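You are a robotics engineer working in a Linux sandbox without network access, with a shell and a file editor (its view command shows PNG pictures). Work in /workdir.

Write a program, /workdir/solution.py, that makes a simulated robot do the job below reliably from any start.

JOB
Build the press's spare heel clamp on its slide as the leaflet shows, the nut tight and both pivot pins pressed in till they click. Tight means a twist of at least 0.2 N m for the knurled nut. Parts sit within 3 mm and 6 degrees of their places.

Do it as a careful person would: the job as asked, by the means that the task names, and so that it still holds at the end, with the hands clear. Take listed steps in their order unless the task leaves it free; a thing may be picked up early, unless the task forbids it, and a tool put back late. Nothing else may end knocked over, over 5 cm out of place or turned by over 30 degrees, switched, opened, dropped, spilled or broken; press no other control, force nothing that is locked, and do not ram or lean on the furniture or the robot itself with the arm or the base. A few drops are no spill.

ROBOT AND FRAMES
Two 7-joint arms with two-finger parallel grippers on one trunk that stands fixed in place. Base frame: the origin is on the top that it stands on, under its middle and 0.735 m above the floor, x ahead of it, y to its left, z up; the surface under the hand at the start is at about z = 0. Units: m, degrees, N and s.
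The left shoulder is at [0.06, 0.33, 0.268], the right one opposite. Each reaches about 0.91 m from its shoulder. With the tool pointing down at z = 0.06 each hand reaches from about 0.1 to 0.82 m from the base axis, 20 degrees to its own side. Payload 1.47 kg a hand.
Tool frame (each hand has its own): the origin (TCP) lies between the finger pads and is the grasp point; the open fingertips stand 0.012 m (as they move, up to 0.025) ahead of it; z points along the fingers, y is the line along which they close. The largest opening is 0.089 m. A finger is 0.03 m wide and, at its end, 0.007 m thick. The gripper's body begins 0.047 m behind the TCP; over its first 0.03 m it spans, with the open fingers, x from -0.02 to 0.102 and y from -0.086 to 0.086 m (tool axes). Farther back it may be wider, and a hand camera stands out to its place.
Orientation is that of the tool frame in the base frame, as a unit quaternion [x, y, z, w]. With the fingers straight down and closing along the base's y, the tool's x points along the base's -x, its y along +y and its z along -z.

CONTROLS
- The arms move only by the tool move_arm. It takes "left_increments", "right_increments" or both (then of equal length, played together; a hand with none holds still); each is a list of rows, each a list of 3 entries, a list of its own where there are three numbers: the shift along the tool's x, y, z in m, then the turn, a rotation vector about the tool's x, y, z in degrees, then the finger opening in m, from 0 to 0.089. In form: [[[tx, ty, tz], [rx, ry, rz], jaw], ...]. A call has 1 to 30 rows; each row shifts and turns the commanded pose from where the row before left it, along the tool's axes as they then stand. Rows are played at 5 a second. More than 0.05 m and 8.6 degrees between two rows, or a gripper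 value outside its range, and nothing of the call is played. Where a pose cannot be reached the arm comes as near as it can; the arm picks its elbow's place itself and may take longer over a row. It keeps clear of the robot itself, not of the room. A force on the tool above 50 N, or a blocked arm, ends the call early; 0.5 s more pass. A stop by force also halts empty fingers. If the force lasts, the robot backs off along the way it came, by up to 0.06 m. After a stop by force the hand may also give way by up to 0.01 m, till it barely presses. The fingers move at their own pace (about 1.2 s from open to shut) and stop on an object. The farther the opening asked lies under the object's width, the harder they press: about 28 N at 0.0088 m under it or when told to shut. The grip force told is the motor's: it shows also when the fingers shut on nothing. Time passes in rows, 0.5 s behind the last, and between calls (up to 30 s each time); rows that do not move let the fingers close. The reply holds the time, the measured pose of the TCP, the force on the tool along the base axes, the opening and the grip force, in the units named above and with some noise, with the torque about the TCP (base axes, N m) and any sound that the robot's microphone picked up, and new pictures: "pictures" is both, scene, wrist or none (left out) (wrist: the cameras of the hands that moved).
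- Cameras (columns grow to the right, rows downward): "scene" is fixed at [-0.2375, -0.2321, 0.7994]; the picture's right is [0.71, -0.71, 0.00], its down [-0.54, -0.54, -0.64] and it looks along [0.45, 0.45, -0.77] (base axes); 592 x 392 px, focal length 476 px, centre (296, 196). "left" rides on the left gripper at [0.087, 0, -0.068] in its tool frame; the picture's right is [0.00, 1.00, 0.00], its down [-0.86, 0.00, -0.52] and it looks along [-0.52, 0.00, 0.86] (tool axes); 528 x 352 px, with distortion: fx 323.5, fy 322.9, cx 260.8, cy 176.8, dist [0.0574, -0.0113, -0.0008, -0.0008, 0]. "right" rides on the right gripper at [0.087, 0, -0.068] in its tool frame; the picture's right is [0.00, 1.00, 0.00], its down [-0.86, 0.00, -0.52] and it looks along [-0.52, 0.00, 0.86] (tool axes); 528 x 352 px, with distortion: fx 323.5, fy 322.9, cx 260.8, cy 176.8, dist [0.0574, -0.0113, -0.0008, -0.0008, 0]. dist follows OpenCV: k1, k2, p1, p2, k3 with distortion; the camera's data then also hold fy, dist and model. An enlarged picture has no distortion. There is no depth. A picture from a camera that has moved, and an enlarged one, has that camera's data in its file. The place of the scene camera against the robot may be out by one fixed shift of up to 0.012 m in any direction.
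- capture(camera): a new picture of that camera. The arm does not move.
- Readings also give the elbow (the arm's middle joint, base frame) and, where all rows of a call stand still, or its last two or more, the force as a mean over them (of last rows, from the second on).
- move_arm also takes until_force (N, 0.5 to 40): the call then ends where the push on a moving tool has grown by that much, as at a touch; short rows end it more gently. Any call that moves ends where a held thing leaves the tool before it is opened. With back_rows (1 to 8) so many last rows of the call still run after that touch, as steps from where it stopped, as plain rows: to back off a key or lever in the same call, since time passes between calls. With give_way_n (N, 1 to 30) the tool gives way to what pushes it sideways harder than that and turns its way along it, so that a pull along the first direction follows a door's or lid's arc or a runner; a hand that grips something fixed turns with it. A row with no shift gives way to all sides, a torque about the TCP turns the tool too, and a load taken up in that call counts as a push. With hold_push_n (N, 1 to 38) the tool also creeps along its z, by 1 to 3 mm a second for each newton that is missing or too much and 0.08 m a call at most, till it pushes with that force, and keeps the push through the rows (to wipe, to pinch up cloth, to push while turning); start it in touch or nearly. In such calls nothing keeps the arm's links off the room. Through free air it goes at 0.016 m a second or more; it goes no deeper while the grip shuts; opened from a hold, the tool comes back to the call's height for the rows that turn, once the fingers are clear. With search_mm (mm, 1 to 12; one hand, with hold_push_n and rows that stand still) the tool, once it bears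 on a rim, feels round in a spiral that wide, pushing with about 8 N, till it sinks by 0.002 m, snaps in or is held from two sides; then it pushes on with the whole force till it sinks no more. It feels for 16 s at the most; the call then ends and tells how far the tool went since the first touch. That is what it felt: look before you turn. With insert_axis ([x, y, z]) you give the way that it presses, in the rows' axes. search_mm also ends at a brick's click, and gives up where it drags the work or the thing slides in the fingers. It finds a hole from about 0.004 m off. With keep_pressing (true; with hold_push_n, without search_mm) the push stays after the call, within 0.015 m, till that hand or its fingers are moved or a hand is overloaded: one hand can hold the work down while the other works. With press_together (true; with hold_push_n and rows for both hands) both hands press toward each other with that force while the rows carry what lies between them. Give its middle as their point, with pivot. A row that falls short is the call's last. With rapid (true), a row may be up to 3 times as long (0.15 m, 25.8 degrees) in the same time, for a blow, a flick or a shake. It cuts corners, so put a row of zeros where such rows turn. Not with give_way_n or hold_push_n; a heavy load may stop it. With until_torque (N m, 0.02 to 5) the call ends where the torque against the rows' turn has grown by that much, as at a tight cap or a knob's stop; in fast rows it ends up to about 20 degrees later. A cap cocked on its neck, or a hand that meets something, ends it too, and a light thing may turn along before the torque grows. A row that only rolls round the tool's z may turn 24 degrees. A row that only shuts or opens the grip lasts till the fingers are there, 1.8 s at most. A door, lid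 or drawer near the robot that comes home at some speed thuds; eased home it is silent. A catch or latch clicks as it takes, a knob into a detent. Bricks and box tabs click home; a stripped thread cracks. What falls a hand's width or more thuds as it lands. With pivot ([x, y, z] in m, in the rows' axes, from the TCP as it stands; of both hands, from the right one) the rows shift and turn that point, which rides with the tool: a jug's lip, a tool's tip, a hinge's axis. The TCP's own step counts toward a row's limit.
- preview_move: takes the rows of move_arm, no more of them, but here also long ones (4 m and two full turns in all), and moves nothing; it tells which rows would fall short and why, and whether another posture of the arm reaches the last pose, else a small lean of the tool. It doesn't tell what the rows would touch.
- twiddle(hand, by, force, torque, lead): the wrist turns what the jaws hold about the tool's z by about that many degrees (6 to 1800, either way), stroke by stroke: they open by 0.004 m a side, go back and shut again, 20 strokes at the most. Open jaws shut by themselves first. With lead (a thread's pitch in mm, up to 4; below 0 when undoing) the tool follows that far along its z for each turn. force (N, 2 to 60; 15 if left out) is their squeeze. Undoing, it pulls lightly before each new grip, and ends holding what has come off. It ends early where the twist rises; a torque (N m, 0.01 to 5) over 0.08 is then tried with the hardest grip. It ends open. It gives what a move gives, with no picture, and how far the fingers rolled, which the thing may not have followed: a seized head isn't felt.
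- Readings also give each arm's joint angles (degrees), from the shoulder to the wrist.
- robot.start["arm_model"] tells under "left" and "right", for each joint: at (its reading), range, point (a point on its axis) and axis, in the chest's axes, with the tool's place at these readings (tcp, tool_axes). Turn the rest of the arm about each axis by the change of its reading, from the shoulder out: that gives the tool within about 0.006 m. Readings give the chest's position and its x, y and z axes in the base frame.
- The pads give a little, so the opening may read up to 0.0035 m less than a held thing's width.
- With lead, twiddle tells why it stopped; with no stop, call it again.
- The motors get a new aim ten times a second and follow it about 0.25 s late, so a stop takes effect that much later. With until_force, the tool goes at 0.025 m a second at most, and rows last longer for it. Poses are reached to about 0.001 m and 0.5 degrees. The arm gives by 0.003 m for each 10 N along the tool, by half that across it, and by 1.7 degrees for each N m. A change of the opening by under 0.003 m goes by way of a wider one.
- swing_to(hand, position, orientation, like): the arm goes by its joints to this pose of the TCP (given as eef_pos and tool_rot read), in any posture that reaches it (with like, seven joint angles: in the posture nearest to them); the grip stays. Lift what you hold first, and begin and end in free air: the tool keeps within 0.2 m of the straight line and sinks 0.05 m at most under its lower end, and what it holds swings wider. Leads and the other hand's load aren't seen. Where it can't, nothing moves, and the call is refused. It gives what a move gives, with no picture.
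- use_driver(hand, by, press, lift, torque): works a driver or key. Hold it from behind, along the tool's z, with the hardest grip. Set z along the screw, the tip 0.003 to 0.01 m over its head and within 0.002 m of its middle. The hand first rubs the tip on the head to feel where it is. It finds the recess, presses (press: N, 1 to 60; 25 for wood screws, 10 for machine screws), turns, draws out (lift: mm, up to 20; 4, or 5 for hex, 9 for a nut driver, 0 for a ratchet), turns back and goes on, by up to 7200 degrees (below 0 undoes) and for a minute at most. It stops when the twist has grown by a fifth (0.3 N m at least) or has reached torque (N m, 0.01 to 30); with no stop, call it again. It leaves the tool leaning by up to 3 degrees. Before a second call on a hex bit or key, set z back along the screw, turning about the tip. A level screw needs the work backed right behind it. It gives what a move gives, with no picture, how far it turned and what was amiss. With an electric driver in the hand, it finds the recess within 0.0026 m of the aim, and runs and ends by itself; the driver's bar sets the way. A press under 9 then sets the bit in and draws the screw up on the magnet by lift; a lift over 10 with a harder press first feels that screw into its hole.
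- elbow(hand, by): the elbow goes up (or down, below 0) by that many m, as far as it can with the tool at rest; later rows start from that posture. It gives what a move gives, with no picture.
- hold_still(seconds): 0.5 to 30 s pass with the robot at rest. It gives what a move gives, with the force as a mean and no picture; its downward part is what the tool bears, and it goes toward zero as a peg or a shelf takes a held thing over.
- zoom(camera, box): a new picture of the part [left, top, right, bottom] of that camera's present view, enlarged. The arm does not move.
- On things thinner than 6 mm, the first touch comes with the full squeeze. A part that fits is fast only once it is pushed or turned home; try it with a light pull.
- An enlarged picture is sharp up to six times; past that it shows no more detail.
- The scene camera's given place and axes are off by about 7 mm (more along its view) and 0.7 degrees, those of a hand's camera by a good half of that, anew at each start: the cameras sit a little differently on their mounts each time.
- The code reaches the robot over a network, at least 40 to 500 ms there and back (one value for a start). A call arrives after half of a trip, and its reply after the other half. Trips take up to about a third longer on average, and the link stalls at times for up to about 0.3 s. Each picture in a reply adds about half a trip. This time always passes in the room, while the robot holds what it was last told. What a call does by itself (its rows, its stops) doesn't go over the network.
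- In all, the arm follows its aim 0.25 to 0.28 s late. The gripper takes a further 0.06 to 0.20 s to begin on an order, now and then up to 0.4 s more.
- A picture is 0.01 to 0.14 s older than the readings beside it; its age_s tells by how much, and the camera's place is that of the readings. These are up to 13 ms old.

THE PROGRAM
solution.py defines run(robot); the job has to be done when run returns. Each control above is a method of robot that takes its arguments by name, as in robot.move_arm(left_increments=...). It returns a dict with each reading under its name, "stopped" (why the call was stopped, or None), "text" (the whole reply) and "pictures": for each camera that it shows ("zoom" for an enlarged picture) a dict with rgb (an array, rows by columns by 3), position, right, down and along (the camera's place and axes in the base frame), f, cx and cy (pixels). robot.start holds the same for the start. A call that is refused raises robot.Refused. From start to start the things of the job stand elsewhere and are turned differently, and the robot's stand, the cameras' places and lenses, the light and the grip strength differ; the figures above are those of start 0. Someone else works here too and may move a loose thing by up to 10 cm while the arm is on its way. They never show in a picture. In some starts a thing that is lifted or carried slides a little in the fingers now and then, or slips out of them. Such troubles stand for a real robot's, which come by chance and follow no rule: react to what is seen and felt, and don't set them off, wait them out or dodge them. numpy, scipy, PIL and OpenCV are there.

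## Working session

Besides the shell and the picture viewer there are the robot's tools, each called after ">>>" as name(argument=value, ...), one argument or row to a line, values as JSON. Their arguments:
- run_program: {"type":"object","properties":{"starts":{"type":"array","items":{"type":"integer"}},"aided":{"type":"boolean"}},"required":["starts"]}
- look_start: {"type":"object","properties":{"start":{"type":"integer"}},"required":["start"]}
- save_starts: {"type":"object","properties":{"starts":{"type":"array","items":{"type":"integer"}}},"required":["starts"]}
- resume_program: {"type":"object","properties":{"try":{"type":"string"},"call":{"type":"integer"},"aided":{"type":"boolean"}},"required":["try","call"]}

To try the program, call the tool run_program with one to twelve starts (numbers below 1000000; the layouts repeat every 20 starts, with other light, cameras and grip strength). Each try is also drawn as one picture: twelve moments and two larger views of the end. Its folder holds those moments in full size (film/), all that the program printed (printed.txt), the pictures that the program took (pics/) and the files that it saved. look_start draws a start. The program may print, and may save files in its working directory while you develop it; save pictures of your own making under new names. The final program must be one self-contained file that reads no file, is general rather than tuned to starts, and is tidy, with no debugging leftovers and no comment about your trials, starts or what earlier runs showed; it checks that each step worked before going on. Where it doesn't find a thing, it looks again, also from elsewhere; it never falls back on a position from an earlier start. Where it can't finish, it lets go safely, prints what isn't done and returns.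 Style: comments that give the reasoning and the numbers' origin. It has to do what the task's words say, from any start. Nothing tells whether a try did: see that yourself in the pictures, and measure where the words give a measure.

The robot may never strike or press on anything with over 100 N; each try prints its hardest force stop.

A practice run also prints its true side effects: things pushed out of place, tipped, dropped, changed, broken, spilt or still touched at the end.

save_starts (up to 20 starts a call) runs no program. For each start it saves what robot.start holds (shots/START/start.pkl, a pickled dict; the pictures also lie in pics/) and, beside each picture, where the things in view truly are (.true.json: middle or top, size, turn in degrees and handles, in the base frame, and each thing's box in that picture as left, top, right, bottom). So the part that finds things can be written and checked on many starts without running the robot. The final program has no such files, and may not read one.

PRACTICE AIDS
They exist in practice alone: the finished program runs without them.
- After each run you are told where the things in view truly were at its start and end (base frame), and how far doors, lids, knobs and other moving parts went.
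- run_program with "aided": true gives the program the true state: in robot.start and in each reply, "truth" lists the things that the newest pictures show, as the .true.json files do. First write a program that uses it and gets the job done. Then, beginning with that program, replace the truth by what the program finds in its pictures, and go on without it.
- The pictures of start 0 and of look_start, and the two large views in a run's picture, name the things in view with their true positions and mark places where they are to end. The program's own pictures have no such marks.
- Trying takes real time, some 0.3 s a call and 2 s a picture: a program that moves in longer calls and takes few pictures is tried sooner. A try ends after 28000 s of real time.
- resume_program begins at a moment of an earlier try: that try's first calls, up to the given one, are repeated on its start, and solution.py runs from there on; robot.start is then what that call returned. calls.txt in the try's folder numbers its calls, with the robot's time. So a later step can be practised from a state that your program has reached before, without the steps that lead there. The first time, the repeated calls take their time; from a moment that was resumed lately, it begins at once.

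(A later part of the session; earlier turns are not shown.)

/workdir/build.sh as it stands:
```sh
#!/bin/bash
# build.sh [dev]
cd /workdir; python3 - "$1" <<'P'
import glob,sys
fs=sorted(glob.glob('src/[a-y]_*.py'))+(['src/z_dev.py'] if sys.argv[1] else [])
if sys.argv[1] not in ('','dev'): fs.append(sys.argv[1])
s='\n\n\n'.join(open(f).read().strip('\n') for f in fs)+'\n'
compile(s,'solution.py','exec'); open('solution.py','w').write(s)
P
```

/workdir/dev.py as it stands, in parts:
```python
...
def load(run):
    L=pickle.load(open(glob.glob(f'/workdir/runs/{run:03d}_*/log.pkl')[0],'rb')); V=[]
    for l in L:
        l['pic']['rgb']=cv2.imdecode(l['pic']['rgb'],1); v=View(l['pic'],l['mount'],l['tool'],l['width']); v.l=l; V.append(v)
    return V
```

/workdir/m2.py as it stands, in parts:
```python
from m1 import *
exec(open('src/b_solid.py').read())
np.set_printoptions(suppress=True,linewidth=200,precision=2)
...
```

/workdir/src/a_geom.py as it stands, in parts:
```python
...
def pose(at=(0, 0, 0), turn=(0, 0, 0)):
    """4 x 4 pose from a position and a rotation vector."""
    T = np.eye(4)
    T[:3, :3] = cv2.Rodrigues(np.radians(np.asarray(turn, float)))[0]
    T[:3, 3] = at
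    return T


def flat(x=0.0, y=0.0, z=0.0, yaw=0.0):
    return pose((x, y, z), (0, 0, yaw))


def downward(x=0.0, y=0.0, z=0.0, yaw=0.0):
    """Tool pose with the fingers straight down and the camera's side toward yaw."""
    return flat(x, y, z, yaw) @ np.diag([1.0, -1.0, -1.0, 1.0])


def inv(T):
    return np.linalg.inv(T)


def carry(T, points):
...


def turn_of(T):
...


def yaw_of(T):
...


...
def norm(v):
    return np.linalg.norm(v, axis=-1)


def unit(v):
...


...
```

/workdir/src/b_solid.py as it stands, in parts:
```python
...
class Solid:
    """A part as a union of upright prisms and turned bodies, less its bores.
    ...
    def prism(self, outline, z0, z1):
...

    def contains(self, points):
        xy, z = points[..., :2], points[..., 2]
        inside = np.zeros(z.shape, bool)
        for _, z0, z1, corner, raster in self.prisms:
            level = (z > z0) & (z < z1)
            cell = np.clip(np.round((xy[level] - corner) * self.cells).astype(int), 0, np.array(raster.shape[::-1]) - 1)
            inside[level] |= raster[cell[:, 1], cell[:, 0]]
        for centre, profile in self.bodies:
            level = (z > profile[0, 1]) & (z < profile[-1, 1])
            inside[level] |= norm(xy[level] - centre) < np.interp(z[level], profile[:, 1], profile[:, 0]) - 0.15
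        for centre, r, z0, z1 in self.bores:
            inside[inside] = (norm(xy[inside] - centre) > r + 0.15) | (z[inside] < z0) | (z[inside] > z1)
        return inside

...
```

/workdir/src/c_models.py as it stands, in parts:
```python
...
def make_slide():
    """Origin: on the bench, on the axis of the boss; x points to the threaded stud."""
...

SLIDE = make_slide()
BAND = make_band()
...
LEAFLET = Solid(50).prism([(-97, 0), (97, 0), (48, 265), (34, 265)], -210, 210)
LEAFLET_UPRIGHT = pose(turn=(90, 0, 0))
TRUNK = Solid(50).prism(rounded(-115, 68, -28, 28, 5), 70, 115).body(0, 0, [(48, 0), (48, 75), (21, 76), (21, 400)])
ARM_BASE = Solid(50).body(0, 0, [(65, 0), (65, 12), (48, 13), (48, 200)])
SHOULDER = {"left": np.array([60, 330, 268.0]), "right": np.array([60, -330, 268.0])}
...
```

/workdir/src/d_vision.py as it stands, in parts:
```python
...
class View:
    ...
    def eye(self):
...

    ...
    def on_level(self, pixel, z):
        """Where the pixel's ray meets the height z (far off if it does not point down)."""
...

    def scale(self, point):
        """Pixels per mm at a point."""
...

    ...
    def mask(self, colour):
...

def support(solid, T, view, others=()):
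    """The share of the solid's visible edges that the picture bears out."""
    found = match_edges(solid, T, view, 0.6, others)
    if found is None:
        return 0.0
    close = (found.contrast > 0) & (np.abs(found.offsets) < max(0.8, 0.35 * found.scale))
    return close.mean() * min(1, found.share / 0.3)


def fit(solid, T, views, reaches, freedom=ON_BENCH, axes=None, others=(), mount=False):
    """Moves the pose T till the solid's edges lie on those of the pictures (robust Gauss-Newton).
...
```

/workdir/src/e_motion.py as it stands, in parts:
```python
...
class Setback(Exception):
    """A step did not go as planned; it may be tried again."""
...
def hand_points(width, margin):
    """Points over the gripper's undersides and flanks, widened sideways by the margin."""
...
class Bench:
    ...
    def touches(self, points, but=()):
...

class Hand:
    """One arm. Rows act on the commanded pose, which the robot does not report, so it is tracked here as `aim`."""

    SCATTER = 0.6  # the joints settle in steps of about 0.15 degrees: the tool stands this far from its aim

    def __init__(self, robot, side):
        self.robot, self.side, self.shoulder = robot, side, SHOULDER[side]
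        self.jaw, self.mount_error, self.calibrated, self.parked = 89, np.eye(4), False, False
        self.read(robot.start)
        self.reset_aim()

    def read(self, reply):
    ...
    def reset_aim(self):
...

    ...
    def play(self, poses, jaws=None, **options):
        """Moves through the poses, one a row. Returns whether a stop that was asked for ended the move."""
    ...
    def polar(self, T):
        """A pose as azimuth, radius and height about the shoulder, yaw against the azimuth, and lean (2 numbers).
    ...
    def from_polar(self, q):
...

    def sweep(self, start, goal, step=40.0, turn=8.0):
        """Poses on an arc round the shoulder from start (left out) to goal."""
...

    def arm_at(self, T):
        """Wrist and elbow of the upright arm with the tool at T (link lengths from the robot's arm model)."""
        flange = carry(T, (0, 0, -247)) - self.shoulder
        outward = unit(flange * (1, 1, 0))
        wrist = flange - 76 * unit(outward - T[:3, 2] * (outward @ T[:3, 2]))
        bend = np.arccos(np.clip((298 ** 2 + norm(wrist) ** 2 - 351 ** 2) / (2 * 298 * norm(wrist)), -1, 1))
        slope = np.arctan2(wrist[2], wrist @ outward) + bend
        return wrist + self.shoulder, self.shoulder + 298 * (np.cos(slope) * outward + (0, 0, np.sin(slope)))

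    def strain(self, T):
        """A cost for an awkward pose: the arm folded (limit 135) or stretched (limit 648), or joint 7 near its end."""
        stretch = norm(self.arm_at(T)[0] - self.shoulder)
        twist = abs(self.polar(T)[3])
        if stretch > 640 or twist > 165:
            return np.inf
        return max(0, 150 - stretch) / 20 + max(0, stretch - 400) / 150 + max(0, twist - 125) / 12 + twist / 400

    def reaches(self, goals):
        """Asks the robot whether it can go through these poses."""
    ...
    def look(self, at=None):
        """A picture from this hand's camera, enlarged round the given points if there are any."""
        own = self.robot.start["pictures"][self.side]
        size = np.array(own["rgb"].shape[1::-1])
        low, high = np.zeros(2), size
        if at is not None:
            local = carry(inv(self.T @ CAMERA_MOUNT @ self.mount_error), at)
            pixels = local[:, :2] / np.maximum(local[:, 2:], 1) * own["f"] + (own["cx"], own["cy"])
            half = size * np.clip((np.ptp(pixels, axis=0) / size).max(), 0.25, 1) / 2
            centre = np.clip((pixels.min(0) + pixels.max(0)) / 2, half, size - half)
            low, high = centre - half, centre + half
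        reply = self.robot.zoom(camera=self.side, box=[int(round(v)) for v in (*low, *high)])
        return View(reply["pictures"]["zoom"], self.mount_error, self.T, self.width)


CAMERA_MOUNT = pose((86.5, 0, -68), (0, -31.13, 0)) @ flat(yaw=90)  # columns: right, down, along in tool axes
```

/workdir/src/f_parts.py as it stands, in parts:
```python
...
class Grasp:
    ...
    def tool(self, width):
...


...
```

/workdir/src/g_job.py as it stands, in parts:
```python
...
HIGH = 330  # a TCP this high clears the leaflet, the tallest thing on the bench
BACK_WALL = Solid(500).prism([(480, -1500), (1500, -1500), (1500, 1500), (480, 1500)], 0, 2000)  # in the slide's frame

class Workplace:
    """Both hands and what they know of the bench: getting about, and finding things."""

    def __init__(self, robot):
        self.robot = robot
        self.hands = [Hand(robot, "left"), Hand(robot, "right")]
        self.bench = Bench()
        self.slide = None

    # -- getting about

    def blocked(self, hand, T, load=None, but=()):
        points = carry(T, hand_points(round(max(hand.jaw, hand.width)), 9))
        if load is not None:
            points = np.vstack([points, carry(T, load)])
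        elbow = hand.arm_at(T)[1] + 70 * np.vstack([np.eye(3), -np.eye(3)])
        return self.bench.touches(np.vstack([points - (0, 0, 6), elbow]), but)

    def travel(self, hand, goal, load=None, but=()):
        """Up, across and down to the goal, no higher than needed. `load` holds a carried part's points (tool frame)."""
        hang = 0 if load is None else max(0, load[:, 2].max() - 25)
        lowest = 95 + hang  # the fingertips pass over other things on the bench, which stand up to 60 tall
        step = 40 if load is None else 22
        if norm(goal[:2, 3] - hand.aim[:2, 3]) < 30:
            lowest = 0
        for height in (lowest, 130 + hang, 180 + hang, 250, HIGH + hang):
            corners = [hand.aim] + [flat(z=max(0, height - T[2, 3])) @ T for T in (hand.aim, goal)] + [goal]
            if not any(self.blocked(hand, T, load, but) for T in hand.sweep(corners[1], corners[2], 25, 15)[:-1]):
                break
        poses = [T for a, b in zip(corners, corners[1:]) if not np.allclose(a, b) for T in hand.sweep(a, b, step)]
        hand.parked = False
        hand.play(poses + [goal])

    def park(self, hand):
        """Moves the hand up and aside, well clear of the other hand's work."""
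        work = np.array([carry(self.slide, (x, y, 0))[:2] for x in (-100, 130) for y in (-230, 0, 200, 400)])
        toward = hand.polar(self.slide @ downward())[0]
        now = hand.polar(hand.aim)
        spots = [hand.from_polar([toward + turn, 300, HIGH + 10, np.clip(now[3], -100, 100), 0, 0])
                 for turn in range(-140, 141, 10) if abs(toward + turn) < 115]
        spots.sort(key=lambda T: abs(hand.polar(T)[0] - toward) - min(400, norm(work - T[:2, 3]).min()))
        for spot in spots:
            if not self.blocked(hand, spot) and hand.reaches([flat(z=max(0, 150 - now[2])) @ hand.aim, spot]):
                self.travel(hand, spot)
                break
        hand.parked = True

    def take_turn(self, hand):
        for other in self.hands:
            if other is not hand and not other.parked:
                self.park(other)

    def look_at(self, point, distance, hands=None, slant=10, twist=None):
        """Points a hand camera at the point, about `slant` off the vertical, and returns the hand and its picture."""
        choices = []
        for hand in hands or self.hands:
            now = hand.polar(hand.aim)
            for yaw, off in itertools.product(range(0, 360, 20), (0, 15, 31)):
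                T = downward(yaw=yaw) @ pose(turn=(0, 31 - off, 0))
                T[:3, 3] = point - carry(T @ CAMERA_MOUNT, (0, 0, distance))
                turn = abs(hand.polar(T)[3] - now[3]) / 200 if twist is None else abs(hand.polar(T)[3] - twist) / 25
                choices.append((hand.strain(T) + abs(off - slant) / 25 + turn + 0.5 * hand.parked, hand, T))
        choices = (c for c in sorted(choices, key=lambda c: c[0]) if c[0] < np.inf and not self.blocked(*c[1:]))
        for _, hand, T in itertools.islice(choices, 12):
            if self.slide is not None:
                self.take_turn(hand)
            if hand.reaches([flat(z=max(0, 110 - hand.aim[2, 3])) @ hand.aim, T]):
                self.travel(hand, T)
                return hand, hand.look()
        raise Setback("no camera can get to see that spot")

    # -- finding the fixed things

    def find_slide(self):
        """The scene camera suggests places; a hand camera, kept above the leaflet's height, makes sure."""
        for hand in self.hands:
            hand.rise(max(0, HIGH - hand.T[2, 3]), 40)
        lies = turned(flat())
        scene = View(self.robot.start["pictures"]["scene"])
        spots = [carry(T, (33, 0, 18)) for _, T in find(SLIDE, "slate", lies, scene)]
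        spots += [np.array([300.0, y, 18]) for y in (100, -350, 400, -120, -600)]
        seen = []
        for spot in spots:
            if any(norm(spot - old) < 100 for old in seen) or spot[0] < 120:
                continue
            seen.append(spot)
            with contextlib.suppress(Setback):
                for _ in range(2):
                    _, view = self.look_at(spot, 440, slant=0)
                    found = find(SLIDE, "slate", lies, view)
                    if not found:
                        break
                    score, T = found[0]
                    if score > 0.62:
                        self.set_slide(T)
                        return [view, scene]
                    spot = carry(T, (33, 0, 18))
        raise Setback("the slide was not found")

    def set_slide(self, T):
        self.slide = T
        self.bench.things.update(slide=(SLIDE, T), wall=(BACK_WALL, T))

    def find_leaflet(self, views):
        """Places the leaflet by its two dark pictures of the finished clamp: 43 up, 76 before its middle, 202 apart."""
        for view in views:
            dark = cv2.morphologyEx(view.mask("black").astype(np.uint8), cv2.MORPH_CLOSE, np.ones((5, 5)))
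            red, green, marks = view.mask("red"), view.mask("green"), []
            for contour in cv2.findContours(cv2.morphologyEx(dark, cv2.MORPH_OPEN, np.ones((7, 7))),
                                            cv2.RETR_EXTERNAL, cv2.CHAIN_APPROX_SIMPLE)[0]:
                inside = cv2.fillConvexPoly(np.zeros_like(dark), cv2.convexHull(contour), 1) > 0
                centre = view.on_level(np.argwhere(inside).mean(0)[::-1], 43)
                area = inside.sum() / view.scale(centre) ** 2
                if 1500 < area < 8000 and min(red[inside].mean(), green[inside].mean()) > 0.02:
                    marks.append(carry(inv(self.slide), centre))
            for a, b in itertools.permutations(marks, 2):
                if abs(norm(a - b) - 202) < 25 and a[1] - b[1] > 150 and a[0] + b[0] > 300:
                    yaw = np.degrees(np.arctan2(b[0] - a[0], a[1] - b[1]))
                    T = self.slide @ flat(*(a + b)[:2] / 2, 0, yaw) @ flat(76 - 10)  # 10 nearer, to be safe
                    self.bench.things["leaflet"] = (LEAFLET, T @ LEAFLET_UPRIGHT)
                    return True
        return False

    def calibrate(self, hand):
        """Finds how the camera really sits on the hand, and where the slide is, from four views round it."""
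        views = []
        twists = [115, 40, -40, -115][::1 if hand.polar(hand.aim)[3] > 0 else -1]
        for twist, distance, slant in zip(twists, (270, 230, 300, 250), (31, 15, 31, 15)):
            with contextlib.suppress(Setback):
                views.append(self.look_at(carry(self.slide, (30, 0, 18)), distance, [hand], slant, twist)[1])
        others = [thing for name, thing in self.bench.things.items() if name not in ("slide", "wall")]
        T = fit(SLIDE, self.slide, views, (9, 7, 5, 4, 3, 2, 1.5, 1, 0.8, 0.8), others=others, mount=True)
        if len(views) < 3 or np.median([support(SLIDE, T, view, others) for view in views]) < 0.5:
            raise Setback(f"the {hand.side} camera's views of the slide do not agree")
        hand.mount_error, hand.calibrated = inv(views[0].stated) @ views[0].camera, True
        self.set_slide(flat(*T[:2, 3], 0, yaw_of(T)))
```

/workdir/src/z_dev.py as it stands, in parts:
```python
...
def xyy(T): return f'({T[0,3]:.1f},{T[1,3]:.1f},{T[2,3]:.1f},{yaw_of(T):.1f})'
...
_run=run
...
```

```bash
cd /workdir; cat > ed.py <<'E'
def sub(f,a,b):
    p='/workdir/src/'+f; s=open(p).read(); assert s.count(a)==1,(f,s.count(a),a[:60]); open(p,'w').write(s.replace(a,b))
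def between(f,a,z,b):
    """replace from the start of a up to (not including) z; z=None means to the end"""
    p='/workdir/src/'+f; s=open(p).read(); assert s.count(a)==1,(f,s.count(a),a[:60]); i=s.index(a); j=len(s) if z is None else s.index(z,i+1); open(p,'w').write(s[:i]+b+s[j:])
E
python3 - <<'E'
from ed import *
sub('e_motion.py','class Hand:\n','''class Linkage:
    """One arm's joints, from the robot's arm model: foretells the postures that the arm takes along a path."""

    # Balls round the upper arm (3), the forearm (4), the wrist (2), the gripper (2) and the camera.
    RADII = np.array([75, 75, 85, 70, 60, 60, 65, 55, 55, 65, 75, 35])

    def __init__(self, model, chest):
        self.zero, self.limits = np.array(model["at"]), np.array(model["range"])
        self.axes, self.points = np.array(model["axis"]), 1000 * np.array(model["point"]) + chest
        self.tool = pose(1000 * np.array(model["tcp"]) + chest)
        self.tool[:3, :3] = Rotation.from_matrix(np.transpose(model["tool_axes"])).as_matrix()

    def forward(self, joints):
        """The tool's pose, and each joint's axis and a point on it."""
        T, axes, points = np.eye(4), [], []
        for axis, point, angle in zip(self.axes, self.points, joints - self.zero):
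            axes.append(T[:3, :3] @ axis)
            points.append(carry(T, point))
            turn = pose(turn=axis * angle)
            turn[:3, 3] = point - turn[:3, :3] @ point
            T = T @ turn
        return T @ self.tool, np.array(axes), np.array(points)

    def jacobian(self, joints):
        T, axes, points = self.forward(joints)
        return T, np.vstack([np.cross(axes, T[:3, 3] - points).T / 1000, axes.T])

    def step_to(self, joints, goal):
        """The posture that reaches a nearby goal with the least turning, as the robot picks it; None if none does."""
        for _ in range(10):
            T, jacobian = self.jacobian(joints)
            miss = np.r_[(goal[:3, 3] - T[:3, 3]) / 1000, np.radians(turn_of(goal @ inv(T)))]
            if norm(miss) < 0.001:
                return joints
            change = np.degrees(np.linalg.pinv(jacobian) @ miss)
            free = ~(((joints <= self.limits[:, 0]) & (change < 0)) | ((joints >= self.limits[:, 1]) & (change > 0)))
            if not free.all():
                change = np.degrees(np.linalg.pinv(jacobian * free) @ miss)
            joints = np.clip(joints + change / max(1, np.abs(change).max() / 20), *self.limits.T)
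        return None

    def at_limit(self, joints):
        return bool(((joints < self.limits[:, 0] + 1) | (joints > self.limits[:, 1] - 1)).any() or abs(joints[6]) > 168)

    def raising_elbow(self, joints):
        """The postures through which the elbow gets to its highest while the tool stays."""
        goal, postures = self.forward(joints)[0], [joints]
        for _ in range(60):
            swivel = 5 * np.linalg.svd(self.jacobian(postures[-1])[1])[2][-1]
            tries = [self.step_to(postures[-1] + sign * swivel, goal) for sign in (-1, 1)]
            best = max([postures[-1]] + [q for q in tries if q is not None and not self.at_limit(q)], key=self.elbow_height)
            if self.elbow_height(best) < self.elbow_height(postures[-1]) + 0.5:
                break
            postures.append(best)
        return postures

    def elbow_height(self, joints):
        return self.forward(joints)[2][3, 2]

    def balls(self, joints):
        T, axes, (shoulder, _, upper, elbow, wrist, _, _) = self.forward(joints)
        toward_elbow = axes[4] * np.sign(axes[4] @ (elbow - wrist))
        return np.vstack([shoulder + np.outer([0.45, 0.8], upper - shoulder), elbow,
                          wrist + np.outer([310, 210, 105, 0], toward_elbow),
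                          carry(T, [(0, 0, -260), (0, 0, -190), (0, 0, -120), (0, 0, -45), (90, 0, -80)])])


class Hand:
''')
sub('e_motion.py','''        self.read(robot.start)
''','''        self.linkage = Linkage(robot.start["arm_model"][side], 1000 * np.array(robot.start["chest position"]))
        self.lens = robot.start["pictures"][side]
        self.read(robot.start)
''')
between('e_motion.py','    def arm_at(','        twist = abs(self.polar(T)[3])','''    def strain(self, T):
        """A cost for an awkward pose: the arm folded (limit 135) or stretched (limit 648), or joint 7 near its end."""
        flange = carry(T, (0, 0, -247)) - self.shoulder  # joint 6 lies 247 behind the TCP and 76 aside
        outward = unit(flange * (1, 1, 0))
        stretch = norm(flange - 76 * unit(outward - T[:3, 2] * (outward @ T[:3, 2])))
''')
sub('e_motion.py','''        own = self.robot.start["pictures"][self.side]
        size = np.array(own["rgb"]''','''        size = np.array(self.lens["rgb"]''')
sub('e_motion.py','own["f"] + (own["cx"], own["cy"])','self.lens["f"] + (self.lens["cx"], self.lens["cy"])')
sub('b_solid.py','''    def contains(''','''    def printed(self, start, end):
        """A line printed on the surface."""
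        start, end = np.asarray(start, float), np.asarray(end, float)
        points = np.linspace(start, end, int(norm(end - start) / self.spacing))
        self.points = np.vstack([self.points, points])
        self.tangents = np.vstack([self.tangents, np.tile(unit(end - start), (len(points), 1))])

    def contains(''')
sub('c_models.py','SLIDE = make_slide()','''def make_leaflet_grid():
    """The lines between the leaflet's pictures, on its sloping face."""
    def on_face(y, up):
        return -97 + 0.443 * up, y, 0.895 * up

    grid = Solid(6)
    for up in (5, 98, 183):
        grid.printed(on_face(-203, up), on_face(203, up))
    for y, up in ((-203, 5), (-101, 98), (0, 5), (101, 98), (203, 5)):
        grid.printed(on_face(y, up), on_face(y, 183))
    return grid


SLIDE = make_slide()''')
sub('c_models.py','LEAFLET_UPRIGHT = pose(turn=(90, 0, 0))\n','LEAFLET_UPRIGHT = pose(turn=(90, 0, 0))\nLEAFLET_GRID = make_leaflet_grid()\n')
between('g_job.py','    # -- getting about','    # -- finding the fixed','''    # -- getting about

    def collides(self, hand, joints, T, load=None, but=()):
        """Would the arm meet the other arm or the room? With T, the gripper and its load are tested too."""
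        other = self.hands[hand is self.hands[0]]
        balls, radii = hand.linkage.balls(joints), Linkage.RADII
        if (norm(balls[:, None] - other.linkage.balls(other.joints)) < radii[:, None] + radii + 15).any():
            return True
        points = (balls[:9, None] + radii[:9, None, None] * ALL_ROUND).reshape(-1, 3)
        if T is not None:
            own = hand_points(round(max(hand.jaw, hand.width)), 9)
            points = np.vstack([points, carry(T, own if load is None else np.vstack([own, load])) - (0, 0, 6)])
        return self.bench.touches(points, but)

    def follow(self, hand, joints, poses, strict, gripper=True, load=None, but=()):
        """The posture at the end of the poses, or None if the arm would not get there freely.

        At a joint's end the robot swings the elbow in a way that is hard to foretell; `strict` rules that out."""
        strict = strict and not hand.linkage.at_limit(joints)
        leaving = self.collides(hand, joints, None)  # a posture may begin within the safety margins
        for T in poses:
            joints = hand.linkage.step_to(joints, T)
            if joints is None or (strict and hand.linkage.at_limit(joints)):
                return None
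            if not self.collides(hand, joints, T if gripper else None, load, but):
                leaving = False
            elif not leaving or T is poses[min(2, len(poses) - 1)]:
                return None
        return joints

    def route(self, hand, joints, start, goal, strict, load=None, but=()):
        """Corners of a free way up, across and down to the goal, no higher than needed, and the posture there.

        `load` holds a carried part's points in the tool frame."""
        hang = 0 if load is None else max(0, load[:, 2].max() - 25)
        # At 95 the fingertips pass over the other things on the bench, which stand up to 60 tall.
        lowest = 95 + hang if norm(goal[:2, 3] - start[:2, 3]) > 30 else 0
        for height in sorted({max(h, min(start[2, 3], goal[2, 3])) for h in (lowest, 115 + hang, 170 + hang, 250, HIGH + hang)}):
            above_start, above_goal = (flat(z=max(0, height - T[2, 3])) @ T for T in (start, goal))
            corners, posture = [start], joints
            for corner, across in ((above_start, False), (above_goal, True), (goal, False)):
                if posture is not None and not np.allclose(corners[-1], corner):
                    posture = self.follow(hand, posture, hand.sweep(corners[-1], corner, 25, 14), strict, across, load, but)
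                    corners.append(corner)
            if posture is not None:
                return corners[1:] or [goal], posture
        return None, None

    def try_travel(self, hand, goal, strict=True, load=None, but=()):
        corners, _ = self.route(hand, hand.joints, hand.aim, goal, strict, load, but)
        if corners is None or not hand.reaches(corners):
            return False
        hand.parked = False
        step = 40 if load is None else 22  # a carried part is moved gently
        hand.play([T for a, b in zip([hand.aim] + corners, corners) for T in hand.sweep(a, b, step)] + [goal])
        return True

    def travel(self, hand, goal, load=None, but=()):
        if not any(self.try_travel(hand, goal, strict, load, but) for strict in (True, False)):
            raise Setback(f"the {hand.side} hand has no free way")

    def raise_elbow(self, hand):
        """The elbow drifts sideways from move to move; this brings it back up."""
        postures = list(itertools.takewhile(lambda q: not self.collides(hand, q, None), hand.linkage.raising_elbow(hand.joints)))
        if len(postures) > 7:
            rise = hand.linkage.elbow_height(postures[-1]) - hand.linkage.elbow_height(postures[0])
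            with contextlib.suppress(self.robot.Refused):
                hand.read(self.robot.elbow(hand=hand.side, by=round(rise / 1000, 4)))
                hand.reset_aim()

    def park(self, hand):
        """Moves the hand up and to its own side, well clear of the other hand's work."""
        work = np.array([carry(self.slide, (x, y, 0))[:2] for x in (-100, 130) for y in (-230, 0, 200, 400)])
        toward, outward = hand.polar(self.slide @ downward())[0], np.sign(hand.shoulder[1])
        twist = np.clip(hand.polar(hand.aim)[3], -100, 100)
        spots = [hand.from_polar([toward + outward * turn, 330, HIGH, twist, 0, 0]) for turn in range(40, 141, 10)]
        spots.sort(key=lambda T: abs(hand.polar(T)[0] - toward) - min(400, norm(work - T[:2, 3]).min()))
        any(self.try_travel(hand, spot, strict) for strict in (True, False) for spot in spots if abs(hand.polar(spot)[0]) < 110)
        hand.parked = True

    def take_turn(self, hand):
        for other in self.hands:
            if other is not hand and not other.parked and self.slide is not None:
                self.park(other)

    def look_at(self, point, distance, hands=None, slant=10, twist=None):
        """Points a hand camera at the point, about `slant` off the vertical, and returns the hand and its picture."""
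        choices = []
        for hand in hands or self.hands:
            now = hand.polar(hand.aim)
            for yaw, off in itertools.product(range(0, 360, 20), (0, 15, 31)):
                T = downward(yaw=yaw) @ pose(turn=(0, 31 - off, 0))
                T[:3, 3] = point - carry(T @ CAMERA_MOUNT, (0, 0, distance))
                turn = abs(hand.polar(T)[3] - now[3]) / 200 if twist is None else abs(hand.polar(T)[3] - twist) / 25
                # A wrist high over the shoulder throws the elbow far out behind it.
                cramped = max(0, 300 - norm((carry(T, (0, 0, -247)) - hand.shoulder)[:2])) / 100
                choices.append((hand.strain(T) + abs(off - slant) / 25 + turn + cramped + 0.5 * hand.parked, hand, T))
        choices = [c for c in sorted(choices, key=lambda c: c[0])[:30] if c[0] < np.inf]
        for strict in (True, False):
            for _, hand, T in choices:
                if not self.bench.touches(carry(T, hand_points(89, 9))):
                    self.take_turn(hand)
                    if self.try_travel(hand, T, strict):
                        return hand, hand.look()
        raise Setback("no camera can get to see that spot")

''')
between('g_job.py','    def find_leaflet(','    def calibrate(','''    def find_leaflet(self, view):
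        """Places the leaflet by its dark pictures of the finished clamp (43 up, 76 ahead, 101 aside) and its lines."""
        dark = cv2.morphologyEx(view.mask("black").astype(np.uint8), cv2.MORPH_CLOSE, np.ones((5, 5)))
        dark = cv2.morphologyEx(dark, cv2.MORPH_OPEN, np.ones((7, 7)))
        red, green, found = view.mask("red"), view.mask("green"), [(0, None)]
        for contour in cv2.findContours(dark, cv2.RETR_EXTERNAL, cv2.CHAIN_APPROX_SIMPLE)[0]:
            inside = cv2.fillConvexPoly(np.zeros_like(dark), cv2.convexHull(contour), 1) > 0
            centre = view.on_level(np.argwhere(inside).mean(0)[::-1], 43)
            if 700 < inside.sum() / view.scale(centre) ** 2 < 8000 and min(red[inside].mean(), green[inside].mean()) > 0.01:
                for aside, yaw in itertools.product((-101, 101), range(-30, 31, 6)):
                    T = flat(*centre[:2], 0, yaw_of(self.slide) + yaw) @ flat(76, aside)
                    T = fit(LEAFLET_GRID, T, [view], (12, 9, 6, 4, 3, 2), (50, 50, 5, 1, 1, 30))
                    found.append((support(LEAFLET_GRID, T, view, pixels=1.8), T))
        score, T = max(found, key=lambda entry: entry[0])
        print('leaflet', round(score, 2), T is not None and xyy(T))  #D
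        if score > 0.6:
            self.bench.things["leaflet"] = (LEAFLET, T @ flat(-10) @ LEAFLET_UPRIGHT)  # 10 nearer, to be safe
        return score > 0.6

''')
sub('g_job.py',"BACK_WALL = ","ALL_ROUND = unit(np.array([d for d in itertools.product((-1.0, 0.0, 1.0), repeat=3) if any(d)]))\nBACK_WALL = ")
sub('g_job.py',"Solid(500).prism([(480, -1500), (1500, -1500), (1500, 1500), (480, 1500)]","Solid(100).prism([(505, -1500), (1500, -1500), (1500, 1500), (505, 1500)]")
sub('d_vision.py','def support(solid, T, view, others=()):','def support(solid, T, view, others=(), pixels=0.8):')
sub('d_vision.py','max(0.8, 0.35 * found.scale)','max(pixels, 0.35 * found.scale)')
E
cat > src/h_run.py <<'E'
def run(robot):
    w = Workplace(robot)
    views = w.find_slide()
    print('slide', xyy(w.slide), [w.find_leaflet(v) for v in views])
    for spot in ((130, 0, 0), (20, 300, 0), (20, -190, 0)):
        hand, view = w.look_at(carry(w.slide, spot), 440, slant=0)
        w.find_leaflet(view)
    for hand in w.hands:
        try:
            w.raise_elbow(hand)
            w.calibrate(hand)
            print(hand.side, xyy(w.slide), hand.mount_error[:3, 3], turn_of(hand.mount_error), hand.joints)
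        except Setback as e:
            print(e)
E
python3 - <<'E'
from ed import *
between('z_dev.py','_run=run',None,'''_run=run
def run(robot):
    import sys,io
    out=sys.stdout; sys.stdout=open('dbg.txt','w')
    try: _run(robot)
    except Exception:
        _tb.print_exc(file=sys.stdout); out.write('CRASH '+_tb.format_exc()[-200:])
    finally:
        sys.stdout.close(); sys.stdout=out; _pk.dump(_LOG,open('log.pkl','wb'))
''')
E
sed -i "s|^compile(s|if not sys.argv[1]: s=''.join(l for l in s.splitlines(True) if not l.rstrip().endswith('#D'))\ncompile(s|" build.sh; ./build.sh dev
```

```text
(no output)
```

>>> run_program(
  starts=[0,7,13],
)

```text
start 0: the program ran to its end; ended at 83 s after 46 calls; force stops 0; side effects: none; picture: runs/009_start0/film.png
truly, at the start (base frame, m): height ring middle [0.233, -0.069, 0.006], turned 167.0 degrees; last pin middle [0.102, -0.1, 0.038], turned -165.0 degrees; heel band middle [0.219, 0.454, 0.018], turned -105.0 degrees; clamp arm middle [0.28, 0.231, 0.014], turned -98.0 degrees; clamp arm middle [0.273, 0.337, 0.014], turned -88.0 degrees; tie bar middle [0.315, -0.106, 0.005], turned -86.0 degrees; knurled nut middle [0.265, -0.142, 0.009], turned -143.0 degrees; pivot pin middle [0.089, -0.049, 0.024], turned -165.0 degrees; pivot pin middle [0.116, -0.15, 0.024], turned -165.0 degrees; heel clamp leaflet middle [0.537, 0.016, 0.133], turned -105.0 degrees
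truly, at the end (base frame, m): height ring middle [0.233, -0.069, 0.006], turned 167.0 degrees; last pin middle [0.102, -0.1, 0.038], turned -165.0 degrees; heel band middle [0.219, 0.454, 0.018], turned -105.0 degrees; clamp arm middle [0.28, 0.231, 0.014], turned -98.0 degrees; clamp arm middle [0.273, 0.337, 0.014], turned -88.0 degrees; tie bar middle [0.315, -0.106, 0.005], turned -86.0 degrees; knurled nut middle [0.265, -0.142, 0.009], turned -143.0 degrees; pivot pin middle [0.089, -0.049, 0.024], turned -165.0 degrees; pivot pin middle [0.116, -0.15, 0.024], turned -165.0 degrees; pin block middle [0.102, -0.1, 0.014], turned -75.0 degrees; heel clamp leaflet middle [0.537, 0.016, 0.133], turned -105.0 degrees; cedar heel block middle [0.292, -0.256, 0.025], turned 4.0 degrees

start 7: the program ran to its end; ended at 78 s after 46 calls; force stops 0; side effects: none; picture: runs/009_start7/film.png
truly, at the start (base frame, m): height ring middle [0.495, 0.437, 0.006], turned -67.0 degrees; last pin middle [0.59, 0.325, 0.038], turned -79.0 degrees; heel band middle [0.19, -0.029, 0.018], turned 56.0 degrees; clamp arm middle [0.263, 0.174, 0.014], turned 53.0 degrees; clamp arm middle [0.178, 0.131, 0.014], turned 34.0 degrees; tie bar middle [0.371, 0.494, 0.005], turned 21.0 degrees; knurled nut middle [0.422, 0.43, 0.009], turned -33.0 degrees; pivot pin middle [0.539, 0.315, 0.024], turned -79.0 degrees; pivot pin middle [0.641, 0.335, 0.024], turned -79.0 degrees; heel clamp leaflet middle [0.215, 0.59, 0.133], turned 47.0 degrees; cedar heel block middle [0.575, 0.564, 0.025], turned 139.0 degrees; pin block middle [0.59, 0.325, 0.014], turned 11.0 degrees; brass tube middle [0.725, 0.604, 0.018], turned -45.0 degrees; brass tube middle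 [0.753, 0.576, 0.018], turned -45.0 degrees; tube rest middle [0.739, 0.591, 0.009], turned 45.0 degrees
truly, at the end (base frame, m): height ring middle [0.495, 0.437, 0.006], turned -67.0 degrees; last pin middle [0.59, 0.325, 0.038], turned -79.0 degrees; heel band middle [0.19, -0.029, 0.018], turned 56.0 degrees; clamp arm middle [0.263, 0.174, 0.014], turned 53.0 degrees; clamp arm middle [0.178, 0.131, 0.014], turned 34.0 degrees; tie bar middle [0.371, 0.494, 0.005], turned 21.0 degrees; knurled nut middle [0.422, 0.43, 0.009], turned -33.0 degrees; pivot pin middle [0.539, 0.315, 0.024], turned -79.0 degrees; pivot pin middle [0.641, 0.335, 0.024], turned -79.0 degrees; heel clamp leaflet middle [0.215, 0.59, 0.133], turned 47.0 degrees; pin block middle [0.59, 0.325, 0.014], turned 11.0 degrees; cedar heel block middle [0.575, 0.564, 0.025], turned 139.0 degrees

start 13: the program ran to its end; ended at 44 s after 29 calls; force stops 0; side effects: none; picture: runs/009_start13/film.png
truly, at the start (base frame, m): height ring middle [0.21, -0.459, 0.006], turned 176.0 degrees; last pin middle [0.072, -0.509, 0.038], turned -164.0 degrees; heel band middle [0.179, 0.036, 0.018], turned -109.0 degrees; clamp arm middle [0.292, -0.165, 0.014], turned -115.0 degrees; clamp arm middle [0.099, -0.138, 0.014], turned -66.0 degrees; tie bar middle [0.3, -0.469, 0.005], turned -109.0 degrees; knurled nut middle [0.186, -0.523, 0.009], turned -156.0 degrees; pivot pin middle [0.058, -0.459, 0.024], turned -164.0 degrees; pivot pin middle [0.086, -0.559, 0.024], turned -164.0 degrees; brass tube middle [0.124, -0.79, 0.018], turned 180.0 degrees; brass tube middle [0.164, -0.79, 0.018], turned 180.0 degrees; tube rest middle [0.145, -0.79, 0.009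], turned -90.0 degrees; heel clamp leaflet middle [0.511, -0.387, 0.133], turned -94.0 degrees; cedar heel block middle [0.242, -0.656, 0.025], turned 4.0 degrees; pin block middle [0.072, -0.509, 0.014], turned -74.0 degrees; cedar side wing middle [0.144, -0.971, 0.024], turned -43.0 degrees
truly, at the end (base frame, m): height ring middle [0.21, -0.459, 0.006], turned 176.0 degrees; last pin middle [0.072, -0.509, 0.038], turned -164.0 degrees; heel band middle [0.179, 0.036, 0.018], turned -109.0 degrees; clamp arm middle [0.292, -0.165, 0.014], turned -115.0 degrees; clamp arm middle [0.099, -0.138, 0.014], turned -66.0 degrees; tie bar middle [0.3, -0.469, 0.005], turned -109.0 degrees; knurled nut middle [0.186, -0.523, 0.009], turned -156.0 degrees; pivot pin middle [0.058, -0.459, 0.024], turned -164.0 degrees; pivot pin middle [0.086, -0.559, 0.024], turned -164.0 degrees; heel clamp leaflet middle [0.511, -0.387, 0.133], turned -94.0 degrees; pin block middle [0.072, -0.509, 0.014], turned -74.0 degrees
CRASH File "solution.py", line 1000, in run
    views = w.find_slide()
  File "solution.py", line 958, in find_slide
    raise Setback("the slide was not found")
<run_path>.Setback: the slide was not found
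```

```bash
cd /workdir; tail -n 20 runs/009_*/dbg.txt
```

```text
==> runs/009_start0/dbg.txt <==
leaflet 0.99 (535.4,8.8,0.2,-15.3)
leaflet 0.97 (528.2,15.4,2.0,-16.2)
slide (221.7,78.7,-0.9,0.1) [np.True_, np.True_]
leaflet 0.97 (538.0,13.6,3.1,-13.6)
leaflet 0 False
leaflet 0.97 (525.6,8.8,9.5,-15.8)
left (220.1,85.2,0.0,-0.4) [-2.28 -2.79 -1.64] [ 0.26 -0.18 -0.15] [  71.8  -23.   -27.   147.4    5.3   59.8 -115.6]
right (220.0,84.4,0.0,0.2) [-1.28 -5.14 -1.09] [-0.    0.15 -0.12] [ 48.8   6.1  23.8 119.8 -19.4  62.2 122.9]

==> runs/009_start13/dbg.txt <==
Traceback (most recent call last):
  File "solution.py", line 1028, in run
    try: _run(robot)
         ~~~~^^^^^^^
  File "solution.py", line 1000, in run
    views = w.find_slide()
  File "solution.py", line 958, in find_slide
    raise Setback("the slide was not found")
<run_path>.Setback: the slide was not found

==> runs/009_start7/dbg.txt <==
leaflet 0.78 (215.8,584.3,9.8,137.7)
leaflet 0.92 (206.8,574.8,-1.7,137.4)
slide (384.4,275.0,-0.2,134.9) [np.True_, np.True_]
leaflet 0 False
leaflet 0 False
leaflet 0 False
left (385.5,272.4,0.0,134.1) [ 5.95  4.15 -0.25] [ 0.27 -0.71  0.74] [  23.7  -23.8  -25.2  147.8    4.6   62.  -121.4]
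right (384.9,272.6,0.0,135.3) [-1.95 -0.19  4.89] [ 0.45  0.4  -0.14] [ 62.3  45.6  -2.2  61.2   1.4  73.3 120.2]
```

```bash
cd /workdir && ls && wc -l src/*.py
```

```text
build.sh
dev.py
ed.py
m1.py
m2.py
m3.py
m4.py
m5.py
pics
plate.pkl
plate2.pkl
plates.pkl
runs
sheet.py
shots
solution.py
src
start0
t.py
xlib.py
   71 src/a_geom.py
  108 src/b_solid.py
   80 src/c_models.py
  219 src/d_vision.py
  249 src/e_motion.py
   70 src/f_parts.py
  186 src/g_job.py
   14 src/h_run.py
   19 src/z_dev.py
 1016 total
```

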